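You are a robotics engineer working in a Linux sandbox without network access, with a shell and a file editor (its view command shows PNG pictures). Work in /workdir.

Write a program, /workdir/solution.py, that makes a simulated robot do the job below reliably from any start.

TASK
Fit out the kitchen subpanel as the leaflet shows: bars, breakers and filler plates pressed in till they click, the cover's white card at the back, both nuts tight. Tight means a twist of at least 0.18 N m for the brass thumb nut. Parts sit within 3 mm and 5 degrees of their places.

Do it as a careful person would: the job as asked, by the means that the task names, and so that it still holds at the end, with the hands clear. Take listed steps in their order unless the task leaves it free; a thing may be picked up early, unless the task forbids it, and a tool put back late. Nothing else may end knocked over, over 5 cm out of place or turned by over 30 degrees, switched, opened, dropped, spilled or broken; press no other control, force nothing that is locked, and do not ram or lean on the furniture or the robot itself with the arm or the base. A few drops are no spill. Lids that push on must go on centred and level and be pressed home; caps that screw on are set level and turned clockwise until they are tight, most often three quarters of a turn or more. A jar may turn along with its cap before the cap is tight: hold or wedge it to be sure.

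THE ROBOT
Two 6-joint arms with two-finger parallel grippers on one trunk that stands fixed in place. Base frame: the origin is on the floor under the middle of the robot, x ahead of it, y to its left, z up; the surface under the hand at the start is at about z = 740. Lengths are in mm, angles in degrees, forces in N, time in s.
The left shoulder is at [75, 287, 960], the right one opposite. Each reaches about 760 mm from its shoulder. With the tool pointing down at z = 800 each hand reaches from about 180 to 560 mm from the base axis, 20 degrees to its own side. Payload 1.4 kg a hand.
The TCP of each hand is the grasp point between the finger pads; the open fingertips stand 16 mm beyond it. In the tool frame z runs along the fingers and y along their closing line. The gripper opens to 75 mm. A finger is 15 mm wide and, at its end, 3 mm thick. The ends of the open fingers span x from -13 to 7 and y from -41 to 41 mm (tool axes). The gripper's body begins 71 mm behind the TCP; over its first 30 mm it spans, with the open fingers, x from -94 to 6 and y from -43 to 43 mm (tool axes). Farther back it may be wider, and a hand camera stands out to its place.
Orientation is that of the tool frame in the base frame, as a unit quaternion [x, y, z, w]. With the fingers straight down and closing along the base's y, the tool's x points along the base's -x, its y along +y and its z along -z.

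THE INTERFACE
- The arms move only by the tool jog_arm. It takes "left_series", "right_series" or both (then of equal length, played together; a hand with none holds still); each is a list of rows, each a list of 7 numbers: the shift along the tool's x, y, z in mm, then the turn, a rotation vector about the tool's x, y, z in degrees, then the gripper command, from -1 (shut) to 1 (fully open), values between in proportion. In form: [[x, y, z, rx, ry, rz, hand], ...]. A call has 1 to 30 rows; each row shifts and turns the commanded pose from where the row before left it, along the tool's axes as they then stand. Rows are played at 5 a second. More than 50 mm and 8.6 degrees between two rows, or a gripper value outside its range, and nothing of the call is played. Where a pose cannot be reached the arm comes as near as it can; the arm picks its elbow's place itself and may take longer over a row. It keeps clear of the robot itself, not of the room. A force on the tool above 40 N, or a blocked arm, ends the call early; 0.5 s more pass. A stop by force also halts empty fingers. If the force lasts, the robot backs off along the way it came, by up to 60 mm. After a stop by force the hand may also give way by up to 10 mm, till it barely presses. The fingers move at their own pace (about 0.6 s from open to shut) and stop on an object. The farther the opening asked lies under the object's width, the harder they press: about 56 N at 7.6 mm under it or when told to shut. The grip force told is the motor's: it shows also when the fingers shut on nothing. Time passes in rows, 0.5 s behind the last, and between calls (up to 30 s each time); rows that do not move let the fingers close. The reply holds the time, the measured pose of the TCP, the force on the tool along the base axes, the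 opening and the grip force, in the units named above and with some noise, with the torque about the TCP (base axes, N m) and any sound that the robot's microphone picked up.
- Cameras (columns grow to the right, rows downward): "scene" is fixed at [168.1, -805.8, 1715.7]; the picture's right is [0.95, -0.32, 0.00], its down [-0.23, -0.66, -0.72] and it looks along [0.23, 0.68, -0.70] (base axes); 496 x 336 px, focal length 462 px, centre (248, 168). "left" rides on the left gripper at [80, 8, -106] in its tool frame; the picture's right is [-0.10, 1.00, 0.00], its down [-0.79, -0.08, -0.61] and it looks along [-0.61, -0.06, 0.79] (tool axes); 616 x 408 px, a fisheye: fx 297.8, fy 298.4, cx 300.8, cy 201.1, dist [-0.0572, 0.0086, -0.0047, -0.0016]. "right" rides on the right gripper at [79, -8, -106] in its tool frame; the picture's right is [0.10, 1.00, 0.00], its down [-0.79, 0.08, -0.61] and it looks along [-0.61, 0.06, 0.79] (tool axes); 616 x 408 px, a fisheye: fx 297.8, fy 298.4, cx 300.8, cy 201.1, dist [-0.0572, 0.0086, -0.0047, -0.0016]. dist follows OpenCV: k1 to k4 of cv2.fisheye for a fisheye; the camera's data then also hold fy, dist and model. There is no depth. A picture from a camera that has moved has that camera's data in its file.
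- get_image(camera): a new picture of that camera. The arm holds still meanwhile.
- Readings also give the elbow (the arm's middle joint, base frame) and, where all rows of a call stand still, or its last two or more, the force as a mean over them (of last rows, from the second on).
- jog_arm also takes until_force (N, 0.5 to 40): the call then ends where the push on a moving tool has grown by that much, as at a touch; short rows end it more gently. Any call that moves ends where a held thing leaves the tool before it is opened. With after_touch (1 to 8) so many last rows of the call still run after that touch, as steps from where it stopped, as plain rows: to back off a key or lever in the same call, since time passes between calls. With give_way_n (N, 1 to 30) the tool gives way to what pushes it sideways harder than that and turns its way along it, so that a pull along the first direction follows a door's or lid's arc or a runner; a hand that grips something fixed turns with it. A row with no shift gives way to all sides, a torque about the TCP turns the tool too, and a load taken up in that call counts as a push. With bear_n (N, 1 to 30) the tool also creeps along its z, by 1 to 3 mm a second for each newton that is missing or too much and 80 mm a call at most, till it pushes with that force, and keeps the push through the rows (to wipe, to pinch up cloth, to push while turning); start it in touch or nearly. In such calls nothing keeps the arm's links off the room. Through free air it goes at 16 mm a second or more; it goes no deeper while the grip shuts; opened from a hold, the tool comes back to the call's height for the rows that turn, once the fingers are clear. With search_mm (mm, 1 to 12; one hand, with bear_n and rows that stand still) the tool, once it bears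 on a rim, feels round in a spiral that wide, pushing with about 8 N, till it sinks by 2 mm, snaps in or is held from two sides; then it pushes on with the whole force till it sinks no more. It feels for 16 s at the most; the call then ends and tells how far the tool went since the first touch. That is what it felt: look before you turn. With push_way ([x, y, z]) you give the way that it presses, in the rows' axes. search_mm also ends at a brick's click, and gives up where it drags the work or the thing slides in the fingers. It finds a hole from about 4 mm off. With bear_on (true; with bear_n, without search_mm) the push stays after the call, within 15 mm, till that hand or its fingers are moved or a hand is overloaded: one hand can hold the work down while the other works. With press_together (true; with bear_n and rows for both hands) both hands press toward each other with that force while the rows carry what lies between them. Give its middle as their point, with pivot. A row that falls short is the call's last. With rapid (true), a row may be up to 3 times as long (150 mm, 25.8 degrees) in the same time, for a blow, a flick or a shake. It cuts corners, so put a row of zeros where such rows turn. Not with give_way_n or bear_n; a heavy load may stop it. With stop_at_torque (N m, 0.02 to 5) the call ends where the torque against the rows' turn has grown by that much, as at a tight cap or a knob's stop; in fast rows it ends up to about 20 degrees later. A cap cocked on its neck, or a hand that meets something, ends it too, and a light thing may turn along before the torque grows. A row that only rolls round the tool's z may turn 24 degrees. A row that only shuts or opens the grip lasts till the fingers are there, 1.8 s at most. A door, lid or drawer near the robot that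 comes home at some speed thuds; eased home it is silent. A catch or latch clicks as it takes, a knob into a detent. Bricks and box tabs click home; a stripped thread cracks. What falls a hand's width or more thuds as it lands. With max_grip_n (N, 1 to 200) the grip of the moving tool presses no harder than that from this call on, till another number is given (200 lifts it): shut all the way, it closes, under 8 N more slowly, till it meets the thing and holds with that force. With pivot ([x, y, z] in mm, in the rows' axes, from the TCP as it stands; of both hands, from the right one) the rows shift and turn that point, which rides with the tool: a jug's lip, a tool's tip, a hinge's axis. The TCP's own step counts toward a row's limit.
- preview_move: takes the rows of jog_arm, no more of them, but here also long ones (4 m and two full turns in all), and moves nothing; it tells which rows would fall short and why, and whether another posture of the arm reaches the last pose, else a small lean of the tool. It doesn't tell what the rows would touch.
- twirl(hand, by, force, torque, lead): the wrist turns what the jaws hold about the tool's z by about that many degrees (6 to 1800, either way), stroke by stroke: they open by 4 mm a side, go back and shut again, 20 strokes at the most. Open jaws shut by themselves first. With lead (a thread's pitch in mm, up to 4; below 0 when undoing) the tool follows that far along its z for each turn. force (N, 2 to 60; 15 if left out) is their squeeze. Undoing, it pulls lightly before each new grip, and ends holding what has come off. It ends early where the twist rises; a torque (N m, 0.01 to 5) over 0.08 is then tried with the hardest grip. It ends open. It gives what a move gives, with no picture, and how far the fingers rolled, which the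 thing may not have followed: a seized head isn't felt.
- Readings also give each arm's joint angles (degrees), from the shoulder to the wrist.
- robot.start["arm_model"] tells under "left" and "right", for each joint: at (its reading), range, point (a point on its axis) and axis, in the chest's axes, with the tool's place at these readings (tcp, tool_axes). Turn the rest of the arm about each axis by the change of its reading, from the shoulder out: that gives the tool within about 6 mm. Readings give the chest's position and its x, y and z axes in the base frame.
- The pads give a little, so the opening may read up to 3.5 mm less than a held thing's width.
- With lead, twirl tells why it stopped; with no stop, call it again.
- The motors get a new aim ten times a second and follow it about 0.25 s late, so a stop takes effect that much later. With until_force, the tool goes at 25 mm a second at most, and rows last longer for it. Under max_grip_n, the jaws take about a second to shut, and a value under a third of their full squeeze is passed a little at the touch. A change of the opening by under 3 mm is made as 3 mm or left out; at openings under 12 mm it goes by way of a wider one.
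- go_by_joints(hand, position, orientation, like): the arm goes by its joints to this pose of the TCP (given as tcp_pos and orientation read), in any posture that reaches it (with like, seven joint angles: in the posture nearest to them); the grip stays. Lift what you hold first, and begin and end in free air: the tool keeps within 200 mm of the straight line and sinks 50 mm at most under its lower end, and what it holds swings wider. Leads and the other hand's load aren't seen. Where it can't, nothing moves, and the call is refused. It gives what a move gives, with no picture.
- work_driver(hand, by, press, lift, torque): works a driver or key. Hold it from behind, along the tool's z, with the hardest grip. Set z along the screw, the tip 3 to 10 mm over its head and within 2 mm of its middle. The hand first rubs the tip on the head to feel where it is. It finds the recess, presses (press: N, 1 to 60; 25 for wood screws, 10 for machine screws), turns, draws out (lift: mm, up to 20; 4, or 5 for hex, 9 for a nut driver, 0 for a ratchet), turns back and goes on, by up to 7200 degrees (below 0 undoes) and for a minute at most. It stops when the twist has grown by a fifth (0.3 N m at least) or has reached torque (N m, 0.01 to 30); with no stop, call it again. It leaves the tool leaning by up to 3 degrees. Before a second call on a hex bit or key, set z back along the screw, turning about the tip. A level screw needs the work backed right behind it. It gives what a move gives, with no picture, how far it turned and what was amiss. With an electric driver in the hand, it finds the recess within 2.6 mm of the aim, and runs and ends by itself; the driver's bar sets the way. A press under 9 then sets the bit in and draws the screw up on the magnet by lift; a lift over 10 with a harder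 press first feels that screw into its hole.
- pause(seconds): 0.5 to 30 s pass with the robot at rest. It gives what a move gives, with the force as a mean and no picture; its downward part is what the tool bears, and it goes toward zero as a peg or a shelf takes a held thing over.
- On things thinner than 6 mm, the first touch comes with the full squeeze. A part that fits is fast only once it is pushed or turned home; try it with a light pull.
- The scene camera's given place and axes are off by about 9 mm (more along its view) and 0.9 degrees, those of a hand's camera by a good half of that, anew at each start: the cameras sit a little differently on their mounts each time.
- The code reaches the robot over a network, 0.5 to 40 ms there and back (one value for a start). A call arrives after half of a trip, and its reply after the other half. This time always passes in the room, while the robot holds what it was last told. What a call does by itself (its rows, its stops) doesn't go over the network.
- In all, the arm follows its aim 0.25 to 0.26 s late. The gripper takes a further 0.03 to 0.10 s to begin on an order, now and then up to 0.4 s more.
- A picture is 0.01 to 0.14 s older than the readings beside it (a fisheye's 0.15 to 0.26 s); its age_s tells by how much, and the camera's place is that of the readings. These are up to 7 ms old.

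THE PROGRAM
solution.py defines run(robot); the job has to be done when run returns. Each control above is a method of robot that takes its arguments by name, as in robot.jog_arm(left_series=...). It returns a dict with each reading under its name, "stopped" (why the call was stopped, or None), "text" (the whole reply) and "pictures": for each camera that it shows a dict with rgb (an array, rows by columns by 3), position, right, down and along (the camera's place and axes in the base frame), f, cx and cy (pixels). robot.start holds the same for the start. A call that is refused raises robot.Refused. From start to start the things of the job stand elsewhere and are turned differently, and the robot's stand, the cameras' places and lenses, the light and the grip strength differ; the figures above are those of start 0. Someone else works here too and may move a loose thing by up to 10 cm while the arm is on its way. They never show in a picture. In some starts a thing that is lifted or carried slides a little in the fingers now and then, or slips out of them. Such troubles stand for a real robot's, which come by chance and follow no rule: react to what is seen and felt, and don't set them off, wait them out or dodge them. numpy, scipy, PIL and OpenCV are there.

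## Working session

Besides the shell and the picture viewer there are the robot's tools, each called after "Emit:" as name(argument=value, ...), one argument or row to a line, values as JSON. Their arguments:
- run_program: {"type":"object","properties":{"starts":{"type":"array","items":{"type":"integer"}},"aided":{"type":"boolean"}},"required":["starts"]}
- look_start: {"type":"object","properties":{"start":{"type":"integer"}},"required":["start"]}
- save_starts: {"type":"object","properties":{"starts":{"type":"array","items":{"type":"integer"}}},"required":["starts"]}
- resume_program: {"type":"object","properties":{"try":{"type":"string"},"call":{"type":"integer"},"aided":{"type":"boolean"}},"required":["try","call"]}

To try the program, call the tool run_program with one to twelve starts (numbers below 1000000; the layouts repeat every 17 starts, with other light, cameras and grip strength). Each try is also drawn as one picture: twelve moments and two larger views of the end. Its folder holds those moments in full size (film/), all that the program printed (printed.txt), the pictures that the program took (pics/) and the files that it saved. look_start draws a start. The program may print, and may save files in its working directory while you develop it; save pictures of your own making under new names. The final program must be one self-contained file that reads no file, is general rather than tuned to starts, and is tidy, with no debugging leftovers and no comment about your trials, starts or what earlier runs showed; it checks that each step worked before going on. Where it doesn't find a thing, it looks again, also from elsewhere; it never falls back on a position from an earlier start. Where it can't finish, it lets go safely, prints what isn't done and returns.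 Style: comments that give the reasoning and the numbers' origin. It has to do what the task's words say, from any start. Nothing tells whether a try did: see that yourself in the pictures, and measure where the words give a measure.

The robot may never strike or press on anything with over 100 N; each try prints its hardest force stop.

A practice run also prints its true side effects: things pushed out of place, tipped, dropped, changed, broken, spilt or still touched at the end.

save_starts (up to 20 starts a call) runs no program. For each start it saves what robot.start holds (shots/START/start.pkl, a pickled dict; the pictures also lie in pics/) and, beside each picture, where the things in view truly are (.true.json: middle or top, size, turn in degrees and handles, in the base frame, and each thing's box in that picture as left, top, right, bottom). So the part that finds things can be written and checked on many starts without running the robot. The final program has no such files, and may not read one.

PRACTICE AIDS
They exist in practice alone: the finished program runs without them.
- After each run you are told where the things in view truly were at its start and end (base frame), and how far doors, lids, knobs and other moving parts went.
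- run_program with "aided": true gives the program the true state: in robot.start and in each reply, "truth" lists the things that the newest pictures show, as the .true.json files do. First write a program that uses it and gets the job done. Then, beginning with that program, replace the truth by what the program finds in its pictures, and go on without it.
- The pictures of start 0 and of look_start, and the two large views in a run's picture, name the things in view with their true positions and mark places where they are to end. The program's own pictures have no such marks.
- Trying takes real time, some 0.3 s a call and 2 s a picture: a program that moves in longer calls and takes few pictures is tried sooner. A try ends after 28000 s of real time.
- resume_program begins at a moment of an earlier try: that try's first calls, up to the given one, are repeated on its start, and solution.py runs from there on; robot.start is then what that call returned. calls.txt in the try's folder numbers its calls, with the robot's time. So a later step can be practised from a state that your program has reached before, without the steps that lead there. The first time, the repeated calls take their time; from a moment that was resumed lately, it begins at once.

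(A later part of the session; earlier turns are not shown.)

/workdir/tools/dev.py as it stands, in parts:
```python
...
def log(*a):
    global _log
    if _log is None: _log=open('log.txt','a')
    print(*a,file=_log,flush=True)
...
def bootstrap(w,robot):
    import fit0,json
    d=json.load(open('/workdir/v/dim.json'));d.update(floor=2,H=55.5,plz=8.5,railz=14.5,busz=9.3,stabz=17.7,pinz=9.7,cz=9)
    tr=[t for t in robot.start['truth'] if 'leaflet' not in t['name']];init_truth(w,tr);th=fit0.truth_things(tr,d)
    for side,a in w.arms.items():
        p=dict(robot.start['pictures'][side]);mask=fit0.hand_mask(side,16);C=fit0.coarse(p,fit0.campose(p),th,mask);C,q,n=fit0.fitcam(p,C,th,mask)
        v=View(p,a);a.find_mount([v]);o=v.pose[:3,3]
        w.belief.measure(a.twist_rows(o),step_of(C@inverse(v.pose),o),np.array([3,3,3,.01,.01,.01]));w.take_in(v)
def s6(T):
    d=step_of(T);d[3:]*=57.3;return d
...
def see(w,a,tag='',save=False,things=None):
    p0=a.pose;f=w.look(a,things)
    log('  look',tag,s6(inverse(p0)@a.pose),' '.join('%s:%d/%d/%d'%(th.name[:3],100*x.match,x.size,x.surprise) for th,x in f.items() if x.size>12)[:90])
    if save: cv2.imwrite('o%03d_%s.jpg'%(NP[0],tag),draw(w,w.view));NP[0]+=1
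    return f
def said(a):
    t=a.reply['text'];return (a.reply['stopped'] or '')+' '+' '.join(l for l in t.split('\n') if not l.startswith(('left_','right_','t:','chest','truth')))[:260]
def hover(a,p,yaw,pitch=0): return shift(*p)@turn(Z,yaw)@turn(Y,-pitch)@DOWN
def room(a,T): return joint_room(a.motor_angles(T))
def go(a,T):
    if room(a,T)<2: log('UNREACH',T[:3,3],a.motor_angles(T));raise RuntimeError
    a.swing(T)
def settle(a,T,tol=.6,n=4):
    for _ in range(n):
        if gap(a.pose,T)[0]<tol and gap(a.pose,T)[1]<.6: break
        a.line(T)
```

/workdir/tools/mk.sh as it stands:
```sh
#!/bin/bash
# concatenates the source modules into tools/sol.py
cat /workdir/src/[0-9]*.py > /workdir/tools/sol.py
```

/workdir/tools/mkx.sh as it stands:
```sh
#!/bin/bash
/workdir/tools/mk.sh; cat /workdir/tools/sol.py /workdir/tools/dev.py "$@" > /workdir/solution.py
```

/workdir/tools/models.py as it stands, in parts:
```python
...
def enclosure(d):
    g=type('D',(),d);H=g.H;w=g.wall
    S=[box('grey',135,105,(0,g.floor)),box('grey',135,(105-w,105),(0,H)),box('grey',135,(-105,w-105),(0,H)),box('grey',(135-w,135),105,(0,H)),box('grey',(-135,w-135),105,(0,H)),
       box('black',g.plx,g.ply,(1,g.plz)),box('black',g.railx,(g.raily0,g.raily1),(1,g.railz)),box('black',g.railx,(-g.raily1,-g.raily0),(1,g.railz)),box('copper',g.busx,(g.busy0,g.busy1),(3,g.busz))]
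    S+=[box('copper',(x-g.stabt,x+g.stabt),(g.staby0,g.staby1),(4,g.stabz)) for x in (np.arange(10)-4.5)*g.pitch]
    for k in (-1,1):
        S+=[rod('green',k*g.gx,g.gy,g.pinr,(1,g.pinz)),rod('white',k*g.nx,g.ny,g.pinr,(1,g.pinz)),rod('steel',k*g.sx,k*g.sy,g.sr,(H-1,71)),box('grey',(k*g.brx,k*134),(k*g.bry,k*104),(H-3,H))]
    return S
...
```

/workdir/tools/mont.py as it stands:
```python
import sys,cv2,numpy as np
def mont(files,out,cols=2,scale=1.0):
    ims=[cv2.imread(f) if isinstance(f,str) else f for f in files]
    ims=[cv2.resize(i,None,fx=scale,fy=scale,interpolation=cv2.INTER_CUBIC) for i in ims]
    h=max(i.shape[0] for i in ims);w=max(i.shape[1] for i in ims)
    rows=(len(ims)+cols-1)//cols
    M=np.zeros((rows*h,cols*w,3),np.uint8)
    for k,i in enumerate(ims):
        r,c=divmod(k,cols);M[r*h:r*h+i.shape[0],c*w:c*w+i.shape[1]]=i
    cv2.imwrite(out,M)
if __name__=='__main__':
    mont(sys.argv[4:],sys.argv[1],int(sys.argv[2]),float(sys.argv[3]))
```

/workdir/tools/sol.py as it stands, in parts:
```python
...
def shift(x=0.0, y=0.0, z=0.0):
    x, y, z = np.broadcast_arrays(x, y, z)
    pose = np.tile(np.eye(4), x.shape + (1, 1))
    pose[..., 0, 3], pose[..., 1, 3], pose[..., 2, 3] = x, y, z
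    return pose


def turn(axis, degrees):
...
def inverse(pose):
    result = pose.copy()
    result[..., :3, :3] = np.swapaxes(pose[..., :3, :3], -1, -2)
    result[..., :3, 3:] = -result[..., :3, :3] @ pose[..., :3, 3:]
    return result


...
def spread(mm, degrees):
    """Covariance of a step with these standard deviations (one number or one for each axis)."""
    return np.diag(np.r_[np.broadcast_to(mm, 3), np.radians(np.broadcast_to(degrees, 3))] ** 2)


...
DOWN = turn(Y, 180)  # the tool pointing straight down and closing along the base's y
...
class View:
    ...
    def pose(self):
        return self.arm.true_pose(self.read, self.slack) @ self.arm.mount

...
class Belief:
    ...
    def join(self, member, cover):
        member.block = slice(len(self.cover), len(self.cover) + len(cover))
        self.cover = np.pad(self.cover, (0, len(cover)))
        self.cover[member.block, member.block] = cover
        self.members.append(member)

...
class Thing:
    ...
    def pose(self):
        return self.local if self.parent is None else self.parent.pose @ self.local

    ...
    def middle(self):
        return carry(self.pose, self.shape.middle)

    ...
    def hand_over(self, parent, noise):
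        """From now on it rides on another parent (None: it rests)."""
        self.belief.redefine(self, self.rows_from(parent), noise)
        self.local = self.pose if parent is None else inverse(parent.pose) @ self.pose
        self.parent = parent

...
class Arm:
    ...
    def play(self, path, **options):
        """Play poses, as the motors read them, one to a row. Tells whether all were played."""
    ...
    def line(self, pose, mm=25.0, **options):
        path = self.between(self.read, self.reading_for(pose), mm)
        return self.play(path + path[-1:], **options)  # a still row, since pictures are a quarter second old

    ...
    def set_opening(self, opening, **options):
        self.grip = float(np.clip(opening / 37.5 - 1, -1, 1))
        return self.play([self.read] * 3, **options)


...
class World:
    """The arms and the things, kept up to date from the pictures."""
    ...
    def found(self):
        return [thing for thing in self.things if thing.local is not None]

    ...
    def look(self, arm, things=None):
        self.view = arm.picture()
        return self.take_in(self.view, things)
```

```bash
cd /workdir/runs/007_start10; cut -c1-200 log.txt | head -120
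```

```text
  look cal [ 0.5  0.7  1.5  0.  -0.   0.3] enc:73/211/1 car:91/194/4 cov:79/406/4 bla:68/192/2 neu:73/99/1 red:71/208/1 blu:78/170/1 
  look cal [ 0.9 -0.6  1.2  0.   0.3  0.3] enc:77/121/2 car:73/249/3 bla:66/210/3 red:67/213/2 neu:69/91/2 blu:81/163/1 gre:69/175/1 
  look cal [ 2.3  0.8  0.1 -0.1  0.1 -0.6] enc:78/261/9 car:82/48/11 cov:84/126/11 neu:58/15/1 nut:79/49/4
  look cal [-0.3 -0.   1.  -0.2  0.1  0. ] enc:75/224/0 car:82/159/8 bla:76/92/2 red:72/212/2 neu:70/102/1 blu:75/103/0 gre:65/162/2 
[  0.2   0.    0.1  -3.1  -0.4  -1.2  -0.1   0.1   0.   -0.    0.1   0.1   0.    0.1   0.    0.8  -0.1   0.  -13.3   1.4   4.6   0.   -0.    0.    0.1   0.    0.7]
===== red breaker 3 (0, 0)
room 22.711179483436783 39.33961072247407
  look hover [-0.7 -0.9 -0.5  0.1 -0.1  0.2] enc:65/109/1 car:79/134/2 neu:55/101/2 red:73/210/3 bla:70/216/6 gre:63/214/5 yel:81/177/3
  look pre [-0.5 -0.3  0.8  0.1  0.  -0.3] enc:60/177/2 car:61/167/5 red:69/212/1 neu:51/90/3 gre:65/156/0 bla:75/205/5 yel:82/106/1 
at grasp [-0.7  0.4 -4.7 -0.3 -0.2 -0. ]  left joints allow a turn about the tool's z of: [60.0, -180.0]
gripped 41.2 57.8
  look held [-0.1 -0.4 -0.4  0.1 -0.1 -0.5] enc:58/174/3 car:71/177/3 red:82/183/0 neu:61/116/0 bla:77/215/2 gre:64/21/0 yel:78/132/1 
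in hand [-0.6 -0.7 -2.9 -0.4  0.1 -0.4]
  look ins75 [-0.9 -0.4 -0.2 -0.  -0.2 -0.5] enc:76/127/4 car:90/148/0 cov:78/380/1 red:76/179/2 bla:71/73/0 neu:72/111/1 gre:67/193/2 
  look ins35 [-0.5 -0.7  0.6  0.1 -0.1 -0.1] enc:78/180/5 car:88/134/0 cov:80/396/0 red:77/173/1 bla:60/50/0 neu:70/102/1 gre:60/108/0 
  look ins [-0.2  0.2  0.1 -0.  -0.1  0. ] enc:75/188/1 car:92/121/0 cov:81/397/1 red:78/160/1 bla:69/29/0 neu:62/88/0 gre:47/59/0 nu
 rel [ 0.2  0.8 13.   0.1 -0.2  0.1]
  look ins [-0.5 -0.4 -0.5  0.1 -0.1  0.4] enc:77/187/8 car:89/123/0 cov:80/395/6 red:76/161/1 bla:67/32/0 neu:64/90/0 gre:50/63/0 nu
 rel [ 0.1 -0.7 11.9 -0.3  0.  -0.3]
  look ins [ 0.1 -0.   0.4 -0.1  0.  -0.5] enc:73/187/8 car:92/121/0 cov:80/396/2 red:76/163/3 bla:70/29/0 neu:62/89/0 gre:43/58/0 nu
 rel [ 0.2  0.2 11.2 -0.  -0.   0.2]
  down [-0.4  0.4  9.9 -0.   0.1  0.2] [ 0.2 -0.3 -0.8]  left joints allow a turn about the tool's z of: [150.0, -90.0]
  down [-0.1  0.3  8.5 -0.   0.1  0.2] [-0.4 -0.2 -0.2]  left joints allow a turn about the tool's z of: [150.0, -90.0]
  down [-0.4  0.4  6.5 -0.   0.1  0.1] [-0.3 -0.2 -0.4]  left joints allow a turn about the tool's z of: [150.0, -90.0]
  down [-0.2 -0.1  4.  -0.1 -0.   0.4] [ 2.2  0.6 -0.2]  left joints allow a turn about the tool's z of: [150.0, -90.0]
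  down [ 0.  -0.1  2.7 -0.1 -0.1  0.4] [ 0.6 -0.5  0. ]  left joints allow a turn about the tool's z of: [150.0, -90.0]
  down [-0.3  0.2  1.5 -0.   0.   0.4] [ 0.1 -0.1  1.7]  left joints allow a turn about the tool's z of: [150.0, -90.0]
  down [-0.2  0.2  1.3 -0.   0.1  0.4] [0.6 1.  2.4]  left joints allow a turn about the tool's z of: [150.0, -90.0]
  down [-0.2  0.2  1.3 -0.   0.1  0.4] [ 0.3 -0.2  3.6]  left joints allow a turn about the tool's z of: [150.0, -90.0]
  down [-0.2  0.2  1.2 -0.   0.1  0.4] [-0.3 -0.2  4. ]  left joints allow a turn about the tool's z of: [150.0, -90.0]
  down [ 0.1 -0.1  1.1 -0.1 -0.1  0.4] [-0.6  0.   4.6]  left joints allow a turn about the tool's z of: [150.0, -90.0]
  down [ 0.1 -0.2  1.  -0.1 -0.   0.4] [0.4 0.1 6. ]  left joints allow a turn about the tool's z of: [150.0, -90.0]
  down [ 0.2 -0.2  0.9 -0.1 -0.   0.3] [ 0.6 -0.4  7.1]  left joints allow a turn about the tool's z of: [150.0, -90.0]
  down [ 0.1 -0.2  0.8 -0.1 -0.   0.3] [-1.   1.1  7.6]  left joints allow a turn about the tool's z of: [150.0, -90.0]
  down [ 0.2 -0.2  0.8 -0.1  0.   0.3] [0.7 0.1 9.8]  left joints allow a turn about the tool's z of: [150.0, -90.0]
  down [ 0.2 -0.2  0.8 -0.1  0.   0.3] [0.5 0.6 9.3]  left joints allow a turn about the tool's z of: [150.0, -90.0]
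  down [ 0.3  0.1  0.8 -0.  -0.   0.3] [-1.1 -0.2 10.9]  left joints allow a turn about the tool's z of: [150.0, -90.0]
  look pressed [ 0.1 -0.3 -0.4 -0.  -0.  -0.2] enc:76/189/1 car:91/114/0 cov:80/414/2 red:77/153/2 bla:79/18/0 neu:62/83/0 gre:50/47/0 nu
 rel [ 0.3 -0.2  1.2 -0.  -0.1  0.6]
  up [ 0.3 -0.2  1.3 -0.  -0.1  0.5] [1.1 0.9 9.3]  left joints allow a turn about the tool's z of: [150.0, -90.0]
  look done [-1.1 -0.3 -0.   0.2 -0.2 -0.1] enc:78/212/4 car:89/131/0 cov:79/387/7 red:78/164/6 bla:62/46/0 neu:69/103/1 gre:56/93/0 n
 final [ 0.5  0.1  0.1 -0.1 -0.2  0.5]  left joints allow a turn about the tool's z of: [150.0, -90.0]
===== blue breaker 7 (1.5, 0)
room 29.703838758845123 27.739934887213217
  look hover [ 0.1 -1.4  1.   0.1  0.3  0.5] car:90/143/5 bla:63/128/1 blu:63/211/1 neu:80/133/7 gre:77/219/5 red:64/208/0 yel:73/222/0
  look pre [ 0.7 -1.   1.3  0.1  0.2 -0.5] car:84/122/7 bla:61/122/5 blu:62/211/1 gre:81/217/0 neu:70/99/5 red:66/150/2 yel:69/224/0 
at grasp [-1.9  0.1 -3.7 -0.4 -0.3  0.1]  left joints allow a turn about the tool's z of: [70.0, -160.0]
gripped 41.2 57.6
  look held [ 0.6  0.1 -0.1 -0.1  0.1 -0.3] car:89/114/3 blu:81/187/5 bla:68/129/0 gre:77/219/3 neu:75/132/1 red:53/33/1 yel:69/217/0 
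in hand [ 1.6 -0.6 -6.2 -0.1 -1.7  0. ]
  look ins75 [-0.4 -0.5 -0.7  0.2 -0.1 -0.5] enc:77/169/4 car:92/111/3 cov:81/464/2 blu:41/178/4 red:57/80/1 neu:75/95/0 gre:54/40/0 nu
  look ins35 [-0.5 -1.   0.6  0.  -0.1  0. ] enc:74/172/6 car:94/104/0 cov:81/466/1 blu:45/172/5 red:57/85/0 neu:72/74/0 nut:73/50/0
  look ins [-0.8 -0.1 -0.2  0.  -0.2  0.2] enc:75/189/3 car:94/94/0 cov:80/430/3 red:57/89/0 blu:47/162/6 neu:71/62/0 nut:73/51/0
 rel [-0.9  0.1 12.4  0.1  0.3 -0.3]
  look ins [-0.2 -0.3  0.2  0.  -0.  -0.2] enc:76/190/2 car:94/91/0 cov:80/423/1 red:56/80/0 blu:53/161/3 neu:70/58/0 nut:73/51/0
 rel [ 1.8 -0.1 10.2  0.2 -0.2 -0. ]
  down [ 2.3 -0.2 10.1  0.1 -0.3 -0. ] [ 0.1  0.  -0.2]  left joints allow a turn about the tool's z of: [140.0, -90.0]
  down [ 2.3 -0.2 10.   0.1 -0.3 -0. ] [-0.5  0.5  0.2]  left joints allow a turn about the tool's z of: [140.0, -90.0]
  down [ 1.1  0.3  7.9  0.2 -0.2 -0.1] [-1.2 -0.3  0.4]  left joints allow a turn about the tool's z of: [140.0, -90.0]
  down [ 0.3  0.3  3.4  0.2  0.2 -0.1] [ 0.5  0.7 -0.4]  left joints allow a turn about the tool's z of: [140.0, -90.0]
  down [ 0.3  0.3  3.3  0.2  0.2 -0.1] [-0.1 -0.5  2.2]  left joints allow a turn about the tool's z of: [140.0, -90.0]
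  down [ 0.3  0.3  3.   0.2  0.2 -0.1] [-0.1 -0.4  2.2]  left joints allow a turn about the tool's z of: [140.0, -90.0]
  down [ 0.5  0.5  2.9  0.2  0.1 -0.1] [ 2.1 -0.5  2.8]  left joints allow a turn about the tool's z of: [140.0, -90.0]
  down [ 0.5  0.5  2.9  0.2  0.1 -0.1] [1.2 0.  4.2]  left joints allow a turn about the tool's z of: [140.0, -90.0]
  down [ 0.5  0.5  2.8  0.2  0.1 -0.1] [ 0.8 -0.4  4.8]  left joints allow a turn about the tool's z of: [140.0, -90.0]
  down [ 0.4  0.6  2.7  0.2  0.  -0.1] [2.5 0.5 5.9]  left joints allow a turn about the tool's z of: [140.0, -90.0]
  down [ 0.4  0.6  2.7  0.2  0.  -0.1] [ 1.1 -0.9  5.7]  left joints allow a turn about the tool's z of: [140.0, -90.0]
  down [ 0.4  0.6  2.6  0.2  0.  -0.1] [1.5 0.7 6.3]  left joints allow a turn about the tool's z of: [140.0, -90.0]
  down [ 0.3  0.5  2.5  0.2  0.  -0.1] [ 1.9 -0.1  6.9]  left joints allow a turn about the tool's z of: [140.0, -90.0]
  down [ 0.3  0.5  2.4  0.2  0.  -0.1] [1.7 0.1 8.6]  left joints allow a turn about the tool's z of: [140.0, -90.0]
  down [ 0.3  0.5  2.3  0.2  0.  -0.1] [2.1 0.1 9.2]  left joints allow a turn about the tool's z of: [140.0, -90.0]
  down [ 0.3  0.5  2.2  0.2  0.  -0.1] [ 2.6  0.1 10.1]  left joints allow a turn about the tool's z of: [140.0, -90.0]
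  look pressed [ 0.2 -0.4 -1.   0.1  0.  -0.2] enc:76/194/6 car:93/87/0 cov:80/430/1 red:58/83/0 blu:49/152/4 neu:68/56/0 nut:71/51/0
 rel [ 0.1 -0.1  3.1  0.1 -0.   0.1]
  up [-0.1  0.1  3.1  0.1 -0.1  0. ] [0.7 0.  8.2]  left joints allow a turn about the tool's z of: [140.0, -90.0]
  look done [-0.3 -0.  -0.7  0.  -0.1 -0.1] enc:77/200/3 car:94/100/0 cov:79/442/0 red:57/78/0 blu:73/155/39 neu:72/70/0 nut:73/50/0
 final [ 0.7 -0.4  0.4 -0.2 -0.2  0.4]  left joints allow a turn about the tool's z of: [140.0, -90.0]
===== red breaker 5 (0, 2.5)
room 19.498767450089666 34.07774664023246
  look hover [-0.4 -1.6  0.4  0.2  0.1  0.6] car:90/124/6 red:73/210/1 neu:79/69/1 gre:79/97/2 yel:72/219/2 blu:75/213/1 fil:73/85/0 fi
  look pre [ 1.2  1.   0.3 -0.   0.  -0.7] car:85/100/13 red:69/212/1 gre:83/127/1 yel:73/222/0 neu:76/55/1 blu:80/175/0 fil:70/85/0 
at grasp [-1.8  1.5 -7.1 -0.7 -0.8 -0. ]  left joints allow a turn about the tool's z of: [80.0, -160.0]
gripped 41.2 57.7
  look held [ 0.2  0.4  0.2 -0.1  0.   0. ] car:90/104/0 red:82/189/0 gre:79/122/0 neu:77/67/0 yel:73/218/0 blu:85/46/0 fil:66/83/0 fi
in hand [-2.4 -0.5 -5.6 -0.3  0.9 -0.2]
  look ins75 [-1.6 -0.1 -0.   0.1 -0.3 -0.3] enc:73/156/7 car:92/130/0 cov:82/462/1 red:74/178/1 red:73/123/0 bla:97/22/0 neu:75/115/0 
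  look ins35 [ 0.2 -0.2  0.6 -0.   0.1 -0.1] enc:74/156/2 car:92/116/0 cov:80/426/0 red:78/174/3 red:79/142/0 blu:54/36/2 neu:74/93/0 g
  look ins [ 0.1 -0.5  0.3 -0.  -0.   0.1] enc:70/149/1 car:93/102/0 cov:80/410/5 red:76/142/0 red:74/149/4 blu:59/75/2 neu:65/76/0 g
 rel [-1.2  2.8 12.4  0.2  0.3  0.1]
  look ins [ 0.1  0.2 -0.2  0.   0.   0.5] enc:68/146/3 car:93/99/1 cov:80/409/6 red:74/147/1 red:75/150/1 blu:55/85/0 neu:67/75/0 nu
 rel [-0.2  3.2  9.6 -0.  -0.  -0.4]
  look ins [ 0.6 -0.5  0.5 -0.   0.1 -0.4] enc:68/154/11 car:93/100/0 cov:81/414/1 red:75/146/0 red:74/155/3 blu:53/83/0 neu:65/75/0 
 rel [-1.   3.  11.4  0.1  0.3  0.1]
  look ins [-0.6 -0.9 -0.4  0.2 -0.1 -0. ] enc:72/141/13 car:93/101/0 cov:81/407/0 red:76/146/0 red:69/168/3 blu:64/72/0 neu:66/76/0 
 rel [ 1.1  2.4 11.7  0.  -0.1  0.1]
  down [ 2.3  1.9 11.4 -0.1 -0.4  0.1] [ 0.9 -0.7 -1. ]  left joints allow a turn about the tool's z of: [150.0, -90.0]
  down [ 2.   2.  10.6 -0.1 -0.4  0.1] [ 0.6  0.  -1.1]  left joints allow a turn about the tool's z of: [150.0, -90.0]
  down [ 2.4  2.   9.7 -0.1 -0.5  0.1] [ 0.4 -0.2 -1.3]  left joints allow a turn about the tool's z of: [150.0, -90.0]
  down [ 2.9  1.7  8.4 -0.2 -0.7  0. ] [ 0.3 -0.5 -0.7]  left joints allow a turn about the tool's z of: [150.0, -90.0]
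  down [ 2.6  2.1  7.2 -0.1 -0.6  0. ] [-0.8  0.2  0.3]  left joints allow a turn about the tool's z of: [150.0, -90.0]
  down [ 2.1  2.4  6.5 -0.1 -0.5  0. ] [ 0.  -1.  -0.1]  left joints allow a turn about the tool's z of: [150.0, -90.0]
  down [ 1.9  2.2  4.9 -0.1 -0.4  0. ] [-0.6 -0.2  0.5]  left joints allow a turn about the tool's z of: [150.0, -90.0]
  down [ 2.2  1.6  3.1 -0.3 -0.5  0. ] [-1.5  0.   0.3]  left joints allow a turn about the tool's z of: [150.0, -90.0]
  down [ 2.4  1.5  0.2 -0.3 -0.5 -0. ] [ 0.5 -0.8  0.1]  left joints allow a turn about the tool's z of: [150.0, -90.0]
  down [ 2.4  1.6  0.2 -0.3 -0.5 -0. ] [ 0.8 -0.2  3.1]  left joints allow a turn about the tool's z of: [150.0, -90.0]
  down [ 2.4  1.5  0.  -0.3 -0.5 -0. ] [ 0.  -0.4  3.5]  left joints allow a turn about the tool's z of: [150.0, -90.0]
  down [ 2.4  1.5 -0.1 -0.3 -0.5 -0. ] [ 0.8 -0.3  4.7]  left joints allow a turn about the tool's z of: [150.0, -90.0]
  down [ 2.4  1.5 -0.1 -0.3 -0.5 -0. ] [0.7 0.7 4.9]  left joints allow a turn about the tool's z of: [150.0, -90.0]
  down [ 2.4  1.6 -0.1 -0.3 -0.5 -0. ] [ 1.5 -0.5  5.8]  left joints allow a turn about the tool's z of: [150.0, -90.0]
  down [ 2.4  1.6 -0.2 -0.3 -0.5 -0. ] [1.5 0.2 6.3]  left joints allow a turn about the tool's z of: [150.0, -90.0]
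  down [ 2.4  1.5 -0.3 -0.2 -0.5 -0. ] [0.  0.6 7.3]  left joints allow a turn about the tool's z of: [150.0, -90.0]
  look pressed [ 0.6 -1.2 -0.4  0.   0.  -0.1] enc:72/140/4 car:94/95/0 cov:82/394/0 red:75/149/0 red:70/137/6 blu:50/95/0 neu:65/68/0 nu
 rel [ 1.7  0.5  0.1 -0.2 -0.5  0.1]
  up [ 1.7  0.5  0.1 -0.2 -0.5  0.1] [ 0.3 -0.3  5.1]  left joints allow a turn about the tool's z of: [150.0, -90.0]
  look done [-0.2  0.3 -0.5  0.  -0.  -0.1] enc:75/154/2 car:92/115/0 cov:81/403/3 red:79/142/0 red:65/157/16 blu:69/133/1 neu:72/91/0
 final [ 1.7  0.5 -0.5 -0.2 -0.2  0. ]  left joints allow a turn about the tool's z of: [150.0, -90.0]
===== black breaker 1.5 (0, 0)
room 37.46383185074466 42.481469023638375
  look hover [ 0.6 -0.5  0.3  0.2  0.1  0.5] enc:96/16/0 car:84/190/7 bla:69/206/1 neu:78/118/1 gre:65/219/1 yel:77/147/1 blu:77/131/0 
  look pre [ 0.3 -0.1  0.6  0.   0.1 -0.5] enc:96/13/1 car:69/212/20 bla:67/219/20 neu:70/116/10 gre:66/211/8 yel:73/81/2 blu:40/43/0
```

```bash
cd /workdir/runs/007_start10; sed 's/left joints allow.*\]//' log.txt | cut -c1-160 | tail -n +121; sed -n 12,40p calls.txt | cut -c1-220; ls | head -40; cat printed.txt | head
```

```text
at grasp [-1.2  1.3 -4.1 -0.3 -0.3 -0.3]  
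gripped 41.4 58.5
  look held [ 0.4  0.1 -0.3  0.  -0.1 -0.2] enc:96/14/0 car:83/152/2 bla:79/191/0 neu:76/116/7 gre:67/224/3 yel:75/181/0 blu:63/60/0 f
in hand [-0.5 -0.7 -2.3 -0.2  0.1 -0. ]
  look ins75 [-0.8  1.  -0.2 -0.1 -0.1 -0.2] enc:70/103/3 car:91/172/2 cov:77/377/5 bla:65/165/11 blu:76/79/0 neu:77/106/1 gre:69/201/4
  look ins35 [ 0.3  0.  -0.1 -0.1  0.  -0. ] enc:55/151/0 car:88/160/0 cov:78/389/4 bla:71/162/6 blu:72/113/0 neu:75/99/1 gre:68/200/1 
  look ins [ 2.1  0.2  0.4 -0.1  0.4  0.1] enc:52/191/16 car:38/161/0 cov:24/388/93 bla:61/168/5 red:9/41/0 blu:11/127/0 neu:9/95/0 g
 rel [-3.   1.4 51.   0.  -0.6  0. ]
  look ins [ 2.6  1.2 -2.   0.   0.6  0. ] enc:38/194/31 car:76/165/24 cov:78/375/133 bla:26/163/9 red:24/61/5 blu:40/125/19 neu:73/9
 rel [-11.1   5.2  56.7   0.4   0.7   0. ]
  look ins [-0.2  0.   0.4 -0.2 -0.1  0. ] enc:50/235/1 car:91/136/3 cov:79/405/2 bla:57/152/1 red:57/40/2 red:52/57/7 neu:61/89/0 gr
 rel [-1.1  0.7  4.1  0.5  0.5  0. ]
  look ins [0.2 0.  0.1 0.  0.  0.4] enc:52/232/5 car:89/140/0 cov:79/407/2 bla:56/148/2 red:52/35/0 red:50/65/0 neu:65/89/0 gr
 rel [-1.4  0.1  7.4  0.2  0.2 -0.4]
  down [-1.4  0.1  7.4  0.2  0.2 -0.4] [-0.9  0.7 -2.4]   stops so far: 1, the hardest at 48 N
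  down [-1.6  0.3  7.2  0.2  0.3 -0.3] [-0.4  0.2 -1.5]   stops so far: 1, the hardest at 48 N
  down [-1.5 -0.   6.1  0.1  0.2 -0.3] [-0.1 -0.5 -2.1]   stops so far: 1, the hardest at 48 N
  down [-1.5 -0.1  5.2  0.1  0.3 -0.3] [-2.  -0.5 -1.3]   stops so far: 1, the hardest at 48 N
  down [-1.2 -0.3  3.1  0.1  0.2 -0.3] [-1.1 -0.5 -0.6]   stops so far: 1, the hardest at 48 N
  down [-1.3 -0.3  1.4  0.1  0.4 -0.2] [-1.3 -1.  -0.4]   stops so far: 1, the hardest at 48 N
  down [-1.3 -0.3  1.4  0.1  0.4 -0.2] [-0.3  0.4  1. ]   stops so far: 1, the hardest at 48 N
  down [-1.3 -0.3  1.3  0.1  0.4 -0.2] [-2.1 -1.   1.9]   stops so far: 1, the hardest at 48 N
  down [-1.2 -0.3  1.2  0.1  0.4 -0.2] [-0.4  0.4  3.8]   stops so far: 1, the hardest at 48 N
  down [-1.2 -0.4  1.1  0.1  0.4 -0.2] [-0.9 -0.2  3.6]   stops so far: 1, the hardest at 48 N
  down [-1.2 -0.8  1.   0.   0.4 -0.2] [-1.7  0.2  6.2]   stops so far: 1, the hardest at 48 N
  down [-1.2 -0.8  0.8  0.   0.3 -0.2] [-2.3  0.4  6.3]   stops so far: 1, the hardest at 48 N
  down [-1.2 -0.8  0.7  0.   0.3 -0.2] [-1.9  0.2  7.2]   stops so far: 1, the hardest at 48 N
  down [-1.2 -0.8  0.5  0.   0.3 -0.1] [-1.3  0.5  8.3]   stops so far: 1, the hardest at 48 N
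  down [-1.2 -0.8  0.4  0.   0.3 -0.1] [-1.9  0.1  9.7]   stops so far: 1, the hardest at 48 N
  down [-1.2 -0.8  0.3  0.   0.3 -0.1] [-1.6  0.7 11.4]   stops so far: 1, the hardest at 48 N
  look pressed [ 0.3 -0.1 -0.1  0.1  0.   0.2] enc:48/235/1 car:90/135/0 cov:78/421/0 bla:53/145/1 red:63/49/1 red:48/53/0 neu:66/88/0 gr
 rel [-1.4 -0.9  0.4  0.   0.3 -0.4]
  up [-1.4 -1.2  0.6 -0.1  0.3 -0.3] [-1.5  0.7  9.3]   stops so far: 1, the hardest at 48 N
  look done [-0.8  0.4 -0.3 -0.  -0.2  0.2] enc:51/172/6 car:89/151/0 cov:79/389/1 bla:73/148/4 red:59/83/0 red:58/124/0 blu:65/116/1 
 final [ 0.4 -0.1  1.3  0.3 -0.2  0.2]   stops so far: 1, the hardest at 48 N
UNREACH [318.4 240.4 865.2] [ -4.9   3.6  39.2 -39.5   0.3 118.9]
12 18.8 s jog_arm
13 18.8 s get_image
14 19.9 s jog_arm
15 20.9 s jog_arm
16 21.8 s jog_arm
17 22.7 s jog_arm
18 24.3 s jog_arm
19 25.7 s jog_arm
20 27.0 s jog_arm
21 27.0 s get_image
22 31.0 s jog_arm
23 31.0 s get_image
24 32.3 s jog_arm
25 32.4 s get_image
26 33.7 s jog_arm
27 33.7 s get_image
28 34.9 s jog_arm
29 34.9 s get_image
30 36.0 s jog_arm
31 36.0 s get_image
32 37.1 s jog_arm
33 38.1 s jog_arm
34 39.0 s jog_arm
35 39.9 s jog_arm
36 40.9 s jog_arm
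37 41.8 s jog_arm
38 42.8 s jog_arm
39 43.7 s jog_arm
40 44.6 s jog_arm
calls.txt
film
film.png
log.txt
o000_pre.jpg
o001_held.jpg
o002_ins35.jpg
o003_ins.jpg
o004_pressed.jpg
o005_done.jpg
o006_pre.jpg
o007_held.jpg
o008_ins35.jpg
o009_ins.jpg
o010_pressed.jpg
o011_done.jpg
o012_pre.jpg
o013_held.jpg
o014_ins35.jpg
o015_ins.jpg
o016_pressed.jpg
o017_done.jpg
o018_pre.jpg
o019_held.jpg
o020_ins35.jpg
o021_ins.jpg
o022_pressed.jpg
o023_done.jpg
pics
printed.txt
solution.py
Traceback (most recent call last):
  File "solution.py", line 947, in run
    L.grip=-.3;go(L,shift(z=70)@E.pose@G);see(w,L,'wall');L.line(E.pose@G);L.set_opening(0)
               ~~^^^^^^^^^^^^^^^^^^^^^^^^
  File "solution.py", line 906, in go
    if room(a,T)<2: log('UNREACH',T[:3,3],a.motor_angles(T));raise RuntimeError
```

View /workdir/runs/007_start10/film.png

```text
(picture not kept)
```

```bash
cd /workdir/tools; python - <<'E'
s=open('dev.py').read()
a=s.index('def said');b=s.index('def hover')
s=s[:a]+'''def said(a):
    t=a.reply['text'];return 't%.1f '%a.reply['t']+(a.reply['stopped'] or '')+' '+' '.join(l for l in t.split('\\n') if not l.startswith(('left_','right_','t:','chest','truth','left joints','right joints','stops so far','stopped')))[:300]
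'''+s[b:]
open('dev.py','w').write(s)
E
cat > x2.py <<'E'
def pick(w,a,th,G,op,close=0):
    T=lambda h:shift(z=h)@th.pose@G
    a.grip=op/37.5-1;go(a,T(80));w.look(a);a.line(T(25));w.look(a);settle(a,T(20));a.line(T(0),until_force=12);log('at grasp',s6(inverse(T(0))@a.pose),a.force,said(a))
    for k in range(2): a.play([a.read]*2);log(' still',s6(inverse(T(0))@a.pose),a.force,said(a))
    a.line(T(0));log(' again',s6(inverse(T(0))@a.pose),a.force,said(a))
    a.set_opening(close);log('gripped',a.opening,a.reply[a.side+'_grip_force'])
    th.hand_over(a,spread(1.5,2.5));a.line(shift(z=70)@a.pose);see(w,a,'held',1);log('in hand',s6(G@th.local))
def insert(w,a,th,S,off=(0,0),h0=14,search=0):
    E=w.enclosure
    T=lambda h:E.pose@shift(*off,h)@S@inverse(th.local)
    rel=lambda:s6(inverse(E.pose@S)@th.pose)
    go(a,T(75));w.look(a);a.line(T(35));w.look(a)
    for k in range(4):
        a.line(T(h0+3));see(w,a,'ins',k==0);log(' rel',rel())
        if np.abs(rel()[:2]-off).max()<.6 and np.abs(rel()[3:]).max()<.7: break
    way=(a.pose[:3,:3].T@[0,0,-1]).tolist()
    for f in (4,12,20,30):
        a.play([a.read]*8,bear_n=f,push_way=way,**(dict(search_mm=search) if search and f==12 else {}));log('  bear',f,rel(),a.force,said(a))
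        if 'click' in a.reply['text']: break
    see(w,a,'pressed',1);log(' rel',rel(),a.force)
    for k in range(6): a.play([shift(z=4)@a.read]*2);log('  up',rel(),a.force,said(a))
    a.set_opening(a.opening+14);th.hand_over(E,spread(1,1));log('  open',s6(inverse(T(0))@a.pose));a.line(shift(z=60)@a.pose);see(w,a,'done',1);log(' final',rel(),said(a))
def run(robot):
    w=World(robot);bootstrap(w,robot);L,R=w.arms['left'],w.arms['right']
    go(R,hover(R,(300,-350,950),0));log(R.reply['text'])
    for p,yaw,pit in (((400,250,930),0,0),((380,100,900),-60,10),((420,300,880),60,0),((450,150,900),-20,25)):
        go(L,hover(L,p,yaw,pit));w.look(L)
    near=lambda x,y:min(w.found(),key=lambda t:np.hypot(*(t.middle[:2]-(x,y))))
    for (x,y),S,off,search in (((455,83),shift(-2.5*19,0,8.5),(0,0),0),((345,5),shift(1.5*19,0,8.5),(3,0),0),((345,-50),shift(3.5*19,0,8.5),(0,3),4),((530,32),shift(0,66,2),(0,0),0)):
        th=near(x,y);log('=====',th.name,off);bar='bar' in th.name
        Gs=[shift(z=(10 if bar else 45)+16)@turn(Z,k)@DOWN@turn(Y,t) for k in (0,180) for t in (0,10,-10,20,-20,30,-30)]
        G=max(Gs,key=lambda G:min(room(L,th.pose@G),room(L,w.enclosure.pose@S@G),10)+G[2,2]*-10);log('room',room(L,th.pose@G),room(L,w.enclosure.pose@S@G),G[:3,2])
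        try:
            pick(w,L,th,G,30 if bar else 60);insert(w,L,th,S,off,9,search)
        except RuntimeError: pass
    E=w.enclosure;G=shift(-134,0,55.5)@turn(Z,-90)@DOWN
    L.grip=-.3;go(L,shift(z=70)@E.pose@G);see(w,L,'wall');L.line(E.pose@G);L.set_opening(0)
    for k in range(8):
        L.play([shift(x=-10)@L.read]*2);log('drag',L.pose[:3,3],L.force,said(L))
        if L.reply['stopped']: break
    L.set_opening(25);L.line(shift(z=90)@L.pose)
E
./mkx.sh x2.py
```

```text
(no output)
```

Emit:
run_program(
  starts=[10],
  aided=true,
)

```text
start 10: the program ran to its end; ended at 220 s after 181 calls; force stops 0; side effects: none; picture: runs/008_start10/film.png
truly, at the start (base frame, mm): subpanel enclosure middle [441.0, 292.0, 775.0], turned 24.0 degrees; subpanel cover middle [464.0, 626.0, 753.0], turned 97.0 degrees; black double breaker middle [345.0, 73.0, 782.0], turned -90.0 degrees; red single breaker middle [455.0, 83.0, 782.0], turned -90.0 degrees; red single breaker middle [345.0, -50.0, 782.0], turned -90.0 degrees; yellow single breaker middle [455.0, -23.0, 782.0], turned -90.0 degrees; blue single breaker middle [345.0, 5.0, 782.0], turned -90.0 degrees; green single breaker middle [455.0, 30.0, 782.0], turned -90.0 degrees; blue single breaker middle [345.0, -105.0, 782.0], turned -90.0 degrees; white neutral bar middle [530.0, 32.0, 761.0], turned -90.0 degrees; green ground bar middle [632.0, -57.0, 751.0], turned 52.0 degrees; white filler plate middle [447.0, -70.0, 756.0], turned -90.0 degrees; white filler plate middle [464.0, -125.0, 756.0], turned -99.0 degrees; brass thumb nut middle [523.0, -110.0, 757.0], turned -90.0 degrees; brass thumb nut middle [613.0, 112.0, 748.0], turned -174.0 degrees; breaker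 carrier middle [440.0, -15.0, 748.0], turned -90.0 degrees
truly, at the end (base frame, mm): subpanel enclosure middle [439.0, 209.0, 775.0], turned 0.0 degrees; subpanel cover middle [464.0, 626.0, 753.0], turned 97.0 degrees; black double breaker middle [345.0, 67.0, 782.0], turned -90.0 degrees; red single breaker middle [392.0, 209.0, 782.0], turned 0.0 degrees; red single breaker middle [479.0, 206.0, 776.0], turned -5.0 degrees; yellow single breaker middle [455.0, -29.0, 782.0], turned -90.0 degrees; blue single breaker middle [433.0, 232.0, 770.0], turned -20.0 degrees; green single breaker middle [455.0, 24.0, 782.0], turned -90.0 degrees; blue single breaker middle [344.0, -111.0, 782.0], turned -90.0 degrees; white neutral bar middle [459.0, 379.0, 752.0], turned 24.0 degrees; green ground bar middle [631.0, -56.0, 748.0], turned 56.0 degrees; white filler plate middle [446.0, -76.0, 756.0], turned -90.0 degrees; white filler plate middle [463.0, -131.0, 756.0], turned -99.0 degrees; brass thumb nut middle [522.0, -117.0, 757.0], turned -90.0 degrees; brass thumb nut middle [613.0, 112.0, 748.0], turned -174.0 degrees; breaker carrier middle [439.0, -22.0, 748.0], turned -90.0 degrees
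```

```bash
cd /workdir/runs/008_start10; grep -v '^  look' log.txt | cut -c1-330
```

```text
t: 3.6
left_tcp_pos: [322.3, 224.3, 991.7]
left_orientation: [-0.001, 1.0, 0.0, -0.009]
left_ft_force: [-0.5, -0.1, -0.2]
left_torque: [0.02, 0.0, -0.02]
left_grip_width: 75.0
left_grip_force: 0.0
left_joint angles: [13.7, 10.4, 0.0, 90.7, 79.9, 89.7, 13.8]
left_elbow: [126.0, 284.0, 1219.9]
right_tcp_pos: [301.8, -349.4, 946.9]
right_orientation: [0.006, 1.0, 0.0, 0.014]
right_ft_force: [0.9, -0.4, 0.0]
right_torque: [0.0, 0.01, -0.01]
right_grip_width: 75.0
right_grip_force: 0.0
right_joint angles: [-10.0, 3.0, 0.0, 108.8, 66.6, 89.8, -9.3]
right_elbow: [93.0, -306.1, 1224.1]
right joints allow a turn about the tool's z of: [130.0, -110.0]
chest position: [-0.1, -0.0, 960.2]
chest axes: [[1.0, 0.0, 0.0], [0.0, 1.0, 0.0], [0.0, 0.0, 1.0]]
===== red breaker (0, 0)
room 22.836991270785386 39.39509904417144 [ 0.  0. -1.]
at grasp [-0.5  0.7 -2.8 -0.  -0.   0.1] [-0.8 -0.8  0.7] t23.1  
 still [-0.4  0.7 -2.8 -0.  -0.   0.1] [-0.4  0.5  1.5] t24.0  
 still [-0.4  0.7 -2.7 -0.  -0.   0. ] [ 0.1  0.8 -0.1] t25.0  
 again [ 0.1  0.  -0.8 -0.  -0.   0. ] [ 0.9 -0.6  2.2] t25.9  
gripped 41.2 57.8
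in hand [ 0.4 -0.6  0.8 -0.3  0.  -0.2]
 rel [-0.2  1.4 11.8  0.1  0.2 -0.4]
 rel [-0.1 -1.3 11.  -0.1 -0.   0.3]
 rel [-1.   0.2 10.2  0.1  0.  -0.5]
 rel [ 0.5  1.3 12.1  0.1  0.1  0.5]
  bear 4 [ 0.5  0.6  1.3 -0.1  0.1  0.6] [-0.3 -0.2  3.5] t41.1  
  bear 12 [ 0.7  0.5  0.7 -0.1 -0.   0.6] [ 1.1 -0.1 10. ] t43.3  
  bear 20 [ 0.5  0.7 -0.3 -0.1 -0.   0.6] [-0.1  0.4 17.8] t45.4  heard: snap
  bear 30 [ 0.5  0.8 -0.8 -0.1 -0.   0.6] [ 0.9 -0.4 28.4] t47.5  
 rel [ 0.6 -0.   0.1 -0.2 -0.1  0.6] [ 0.9 -0.4 28.4]
  up [ 0.6  0.   0.1 -0.2 -0.1  0.6] [ 2.7 -0.5 27.2] t48.8  
  up [ 0.6  0.1  0.1 -0.2 -0.1  0.6] [ 1.6 -0.3 23.3] t49.7  
  up [ 0.6  0.1  0.1 -0.2 -0.1  0.5] [ 2.7 -0.4 20.8] t50.6  
  up [ 0.5  0.3  0.1 -0.2 -0.2  0.5] [ 3.5 -0.6 19.1] t51.6  
  up [ 0.6  0.3  0.1 -0.2 -0.2  0.5] [ 2.8 -0.3 17.7] t52.5  
  up [ 0.6  0.3  0.1 -0.2 -0.2  0.5] [ 3.5 -0.2 16.1] t53.4  
  open [-46.1  -8.8  71.2  -2.7 178.7  -6.1]
 final [ 0.1 -8.   1.1 -0.8 -0.4  0.2] t56.1  
===== blue breaker (3, 0)
room 29.873891983263587 27.77357521630965 [ 0.  0. -1.]
at grasp [-0.1  0.3 -5.5 -0.4 -0.4  0.1] [-0.5  2.2  0.1] t67.2  
 still [-0.1  0.4 -5.5 -0.4 -0.4  0.1] [-1.7  1.3  0.1] t68.2  
 still [-0.1  0.4 -5.5 -0.4 -0.5  0.1] [-0.5  0.7  0.1] t69.1  
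 again [-0.6  0.3 -0.8  0.1 -0.1  0.1] [-0.9  1.5  0.8] t70.0  
gripped 41.2 57.8
in hand [ 0.1 -0.3 -0.4  0.   0.3 -0.1]
 rel [ 1.2 -0.9 11.  -0.1  0.1 -0.1]
 rel [ 3.5 -0.2 11.4 -0.1 -0.1 -0.1]
  bear 4 [ 4.2 -0.1  9.3 -0.2 -0.2 -0. ] [ 3.3 -0.6  4.3] t82.7  
  bear 12 [ 3.7  0.2  8.3 -0.2 -0.4 -0.1] [2.  0.2 8.6] t84.8  
  bear 20 [ 3.9  0.3  7.8 -0.3 -0.8 -0.1] [ 1.4 -0.1 17.3] t86.9  
  bear 30 [ 3.4  0.5  7.1 -0.3 -0.8 -0.1] [ 2.  -0.8 24.9] t89.1  
 rel [ 4.  -0.3  9.2 -0.3 -0.9  0. ] [ 2.  -0.8 24.9]
  up [ 4.  -0.3  9.2 -0.3 -0.9  0. ] [ 1.9 -1.7 24.5] t90.3  
  up [ 4.1 -0.3  9.2 -0.3 -0.9  0. ] [ 3.  -0.2 23. ] t91.2  
  up [ 4.1 -0.2  9.2 -0.3 -0.9 -0. ] [ 2.1 -1.3 21.1] t92.2  
  up [ 4.1 -0.1  9.2 -0.3 -1.  -0. ] [ 2.5 -0.8 18.9] t93.1  
  up [ 4.3 -0.2  9.  -0.3 -1.  -0.1] [ 2.6 -0.5 18.5] t94.0  
  up [ 4.3 -0.1  9.  -0.3 -1.  -0.1] [ 2.4 -0.2 17.5] t95.0  
  open [ 33.8  -5.8  88.3  -0.3 177.7  -3.6]
 final [ 3.1 -2.3  8.7  1.  -0.1 -3.1] t97.6  
===== red breaker (0, 3)
room 19.228831772126377 19.123948382854635 [ 0.  0. -1.]
at grasp [-0.8 -0.5 -3.6 -0.3 -0.3  0.1] [-5.3  7.2  1.1] t108.8  
 still [-0.9 -0.6 -3.3 -0.3 -0.3  0.1] [-0.6  1.1 -0.6] t109.8  
 still [-0.9 -0.6 -3.3 -0.3 -0.3  0.1] [-0.1  1.6  0.7] t110.7  
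 again [-0.7 -0.4 -0.1 -0.2  0.   0. ] [-1.1  1.8 -0.2] t111.6  
gripped 41.2 58.2
in hand [-1.1 -0.1 -0.6  0.2  0.1  0. ]
 rel [ 0.2  2.2 13.  -0.  -0.2  0.2]
 rel [-1.   3.  10.1  0.1  0.2 -0.5]
 rel [-0.1  3.9  9.1 -0.1 -0.   0.4]
 rel [ 1.1  4.2 14.7  0.  -0.1 -0.3]
  bear 4 [ 1.4  2.2  1.  -0.5 -0.5 -0.3] [3.  0.7 1.5] t126.7  
  bear 12 [ 1.5  1.8 -0.2 -0.7 -0.3 -0.9] [ 3.  -0.7 10.9] t143.9  the left tool went since the first touch: [-0.2, 0.0, 0.1]
  bear 20 [ 1.1  2.1 -1.4 -0.6 -0.3 -0.8] [-0.1 -0.9 17.8] t146.0  
  bear 30 [ 1.   2.4 -2.1 -0.6 -0.4 -0.8] [ 0.7 -3.  25.2] t148.2  
 rel [ 1.2  0.2  0.1 -0.8 -0.5 -0.5] [ 0.7 -3.  25.2]
  up [ 1.3  0.3 -0.3 -0.9 -0.6 -0.5] [-2.2 -2.3 23.2] t149.4  
  up [ 1.2  0.4 -0.3 -0.9 -0.6 -0.5] [ 1.  -2.8 22.2] t150.4  
  up [ 1.8  0.6 -0.6 -0.8 -0.6 -0.5] [-0.7 -1.5 21. ] t151.3  
  up [ 1.3  0.9 -0.5 -0.8 -0.6 -0.5] [ 1.4 -1.8 20.2] t152.2  
  up [ 1.1  1.  -0.5 -0.8 -0.6 -0.5] [ 0.5 -1.6 17.9] t153.2  
  up [ 1.2  1.  -0.5 -0.8 -0.6 -0.5] [-1.7 -2.2 16.6] t154.1  
  open [ 69.9  -7.7  70.2   0.9 179.1  -6.8]
 final [ 1.4  0.3 -0.3 -0.2 -0.5 -0.5] t156.8  
===== neutral bar (0, 0)
room 23.87907761601575 45.71273697800274 [ 0.5  0.  -0.9]
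at grasp [-3.7  1.1 -4.3 -0.6 -0.3  0.4] [-1.   0.2  0. ] t167.8  
 still [-3.7  1.1 -4.3 -0.6 -0.3  0.5] [-1.1  0.1  0.2] t168.7  
 still [-3.7  1.1 -4.2 -0.6 -0.3  0.5] [-1.1 -0.3 -0.5] t169.7  
 again [ 0.8 -0.4  1.6  0.5  0.1 -0.2] [ 7.4 -3.3 -0.2] t170.6  
gripped 14.8 57.7
in hand [ 2.9  0.2  5.2  1.9  0.7 -0.1]
 rel [36.3  3.8 30.   0.8 -7.5  1.8]
 rel [35.4  3.6 30.7  0.6 -7.6  1.8]
 rel [43.5  6.1 37.1  1.3 -9.8  2.4]
 rel [29.7  4.  31.3  0.6 -6.2  1.4]
  bear 4 [29.4  3.9 31.1  0.6 -6.2  1.4] [2.6 4.4 6.1] t187.4  
  bear 12 [29.6  3.4 30.8  0.4 -6.6  1.3] [-0.2  4.5 12.7] t189.6  
  bear 20 [37.7  2.7 28.2 -0.1 -9.4  1.7] [-3.9  5.4 16.2] t191.7  
  bear 30 [ 50.2   4.    6.5  -0.1 -13.6   2.8] [-7.   6.1 27.9] t193.8  
 rel [ 50.2   4.    6.5  -0.1 -13.6   2.8] [-7.   6.1 27.9]
  up [ 50.5   4.    7.8  -0.2 -13.8   3. ] [-7.8  7.2 23.8] t195.1  
  up [ 50.5   3.9   7.7  -0.2 -13.7   3. ] [-6.4  6.9 19.9] t196.0  
  up [ 50.1   3.8   7.6  -0.2 -13.5   2.9] [-3.3  4.8 14.2] t196.9  
  up [ 50.1   3.9   7.6  -0.1 -13.3   2.9] [-2.1  5.9 11.4] t197.9  
  up [ 50.1   3.8   7.9   0.  -12.9   2.9] [0.3 6.6 7.7] t198.8  
  up [ 49.9   3.7   8.    0.2 -12.4   2.8] [2.5 6.5 5.5] t199.8  
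  open [ 79.7  86.8  42.5  -9.1 126.9   1. ]
 final [ 47.2  10.9   6.8   0.2 -11.1   4.1] t202.4  
drag [311.5 233.8 811.9] [ 0.2 -2.4 14.4] t210.4  
drag [310.6 233.3 812.4] [ 1.1 -1.4 15.1] t211.4  
drag [309.5 232.8 812.5] [ 2.1 -0.7 13.7] t212.3  
drag [307.8 232.3 812.5] [ 2.9 -0.9 11.5] t213.2  
drag [306.2 232.1 812.6] [ 3.8 -0.3 10.6] t214.2  
drag [300. 231. 812.] [ 4.5 -0.9  6.5] t215.1  
drag [252.4 238.6 801.5] [-0.6  1.  -0.5] t216.1  
drag [241.5 237.6 801.9] [ 0.8 -0.6 -0.4] t217.0  
```

```bash
cd /workdir/runs/008_start10; ls *.jpg | tr '\n' ' '; python /workdir/tools/mont.py /workdir/v/a.png 2 .75 o00[1-3]_*.jpg o006* o01[2-3]*
```

```text
o000_held.jpg o001_ins.jpg o002_pressed.jpg o003_done.jpg o004_held.jpg o005_ins.jpg o006_pressed.jpg o007_done.jpg o008_held.jpg o009_ins.jpg o010_pressed.jpg o011_done.jpg o012_held.jpg o013_ins.jpg o014_pressed.jpg o015_done.jpg 
```

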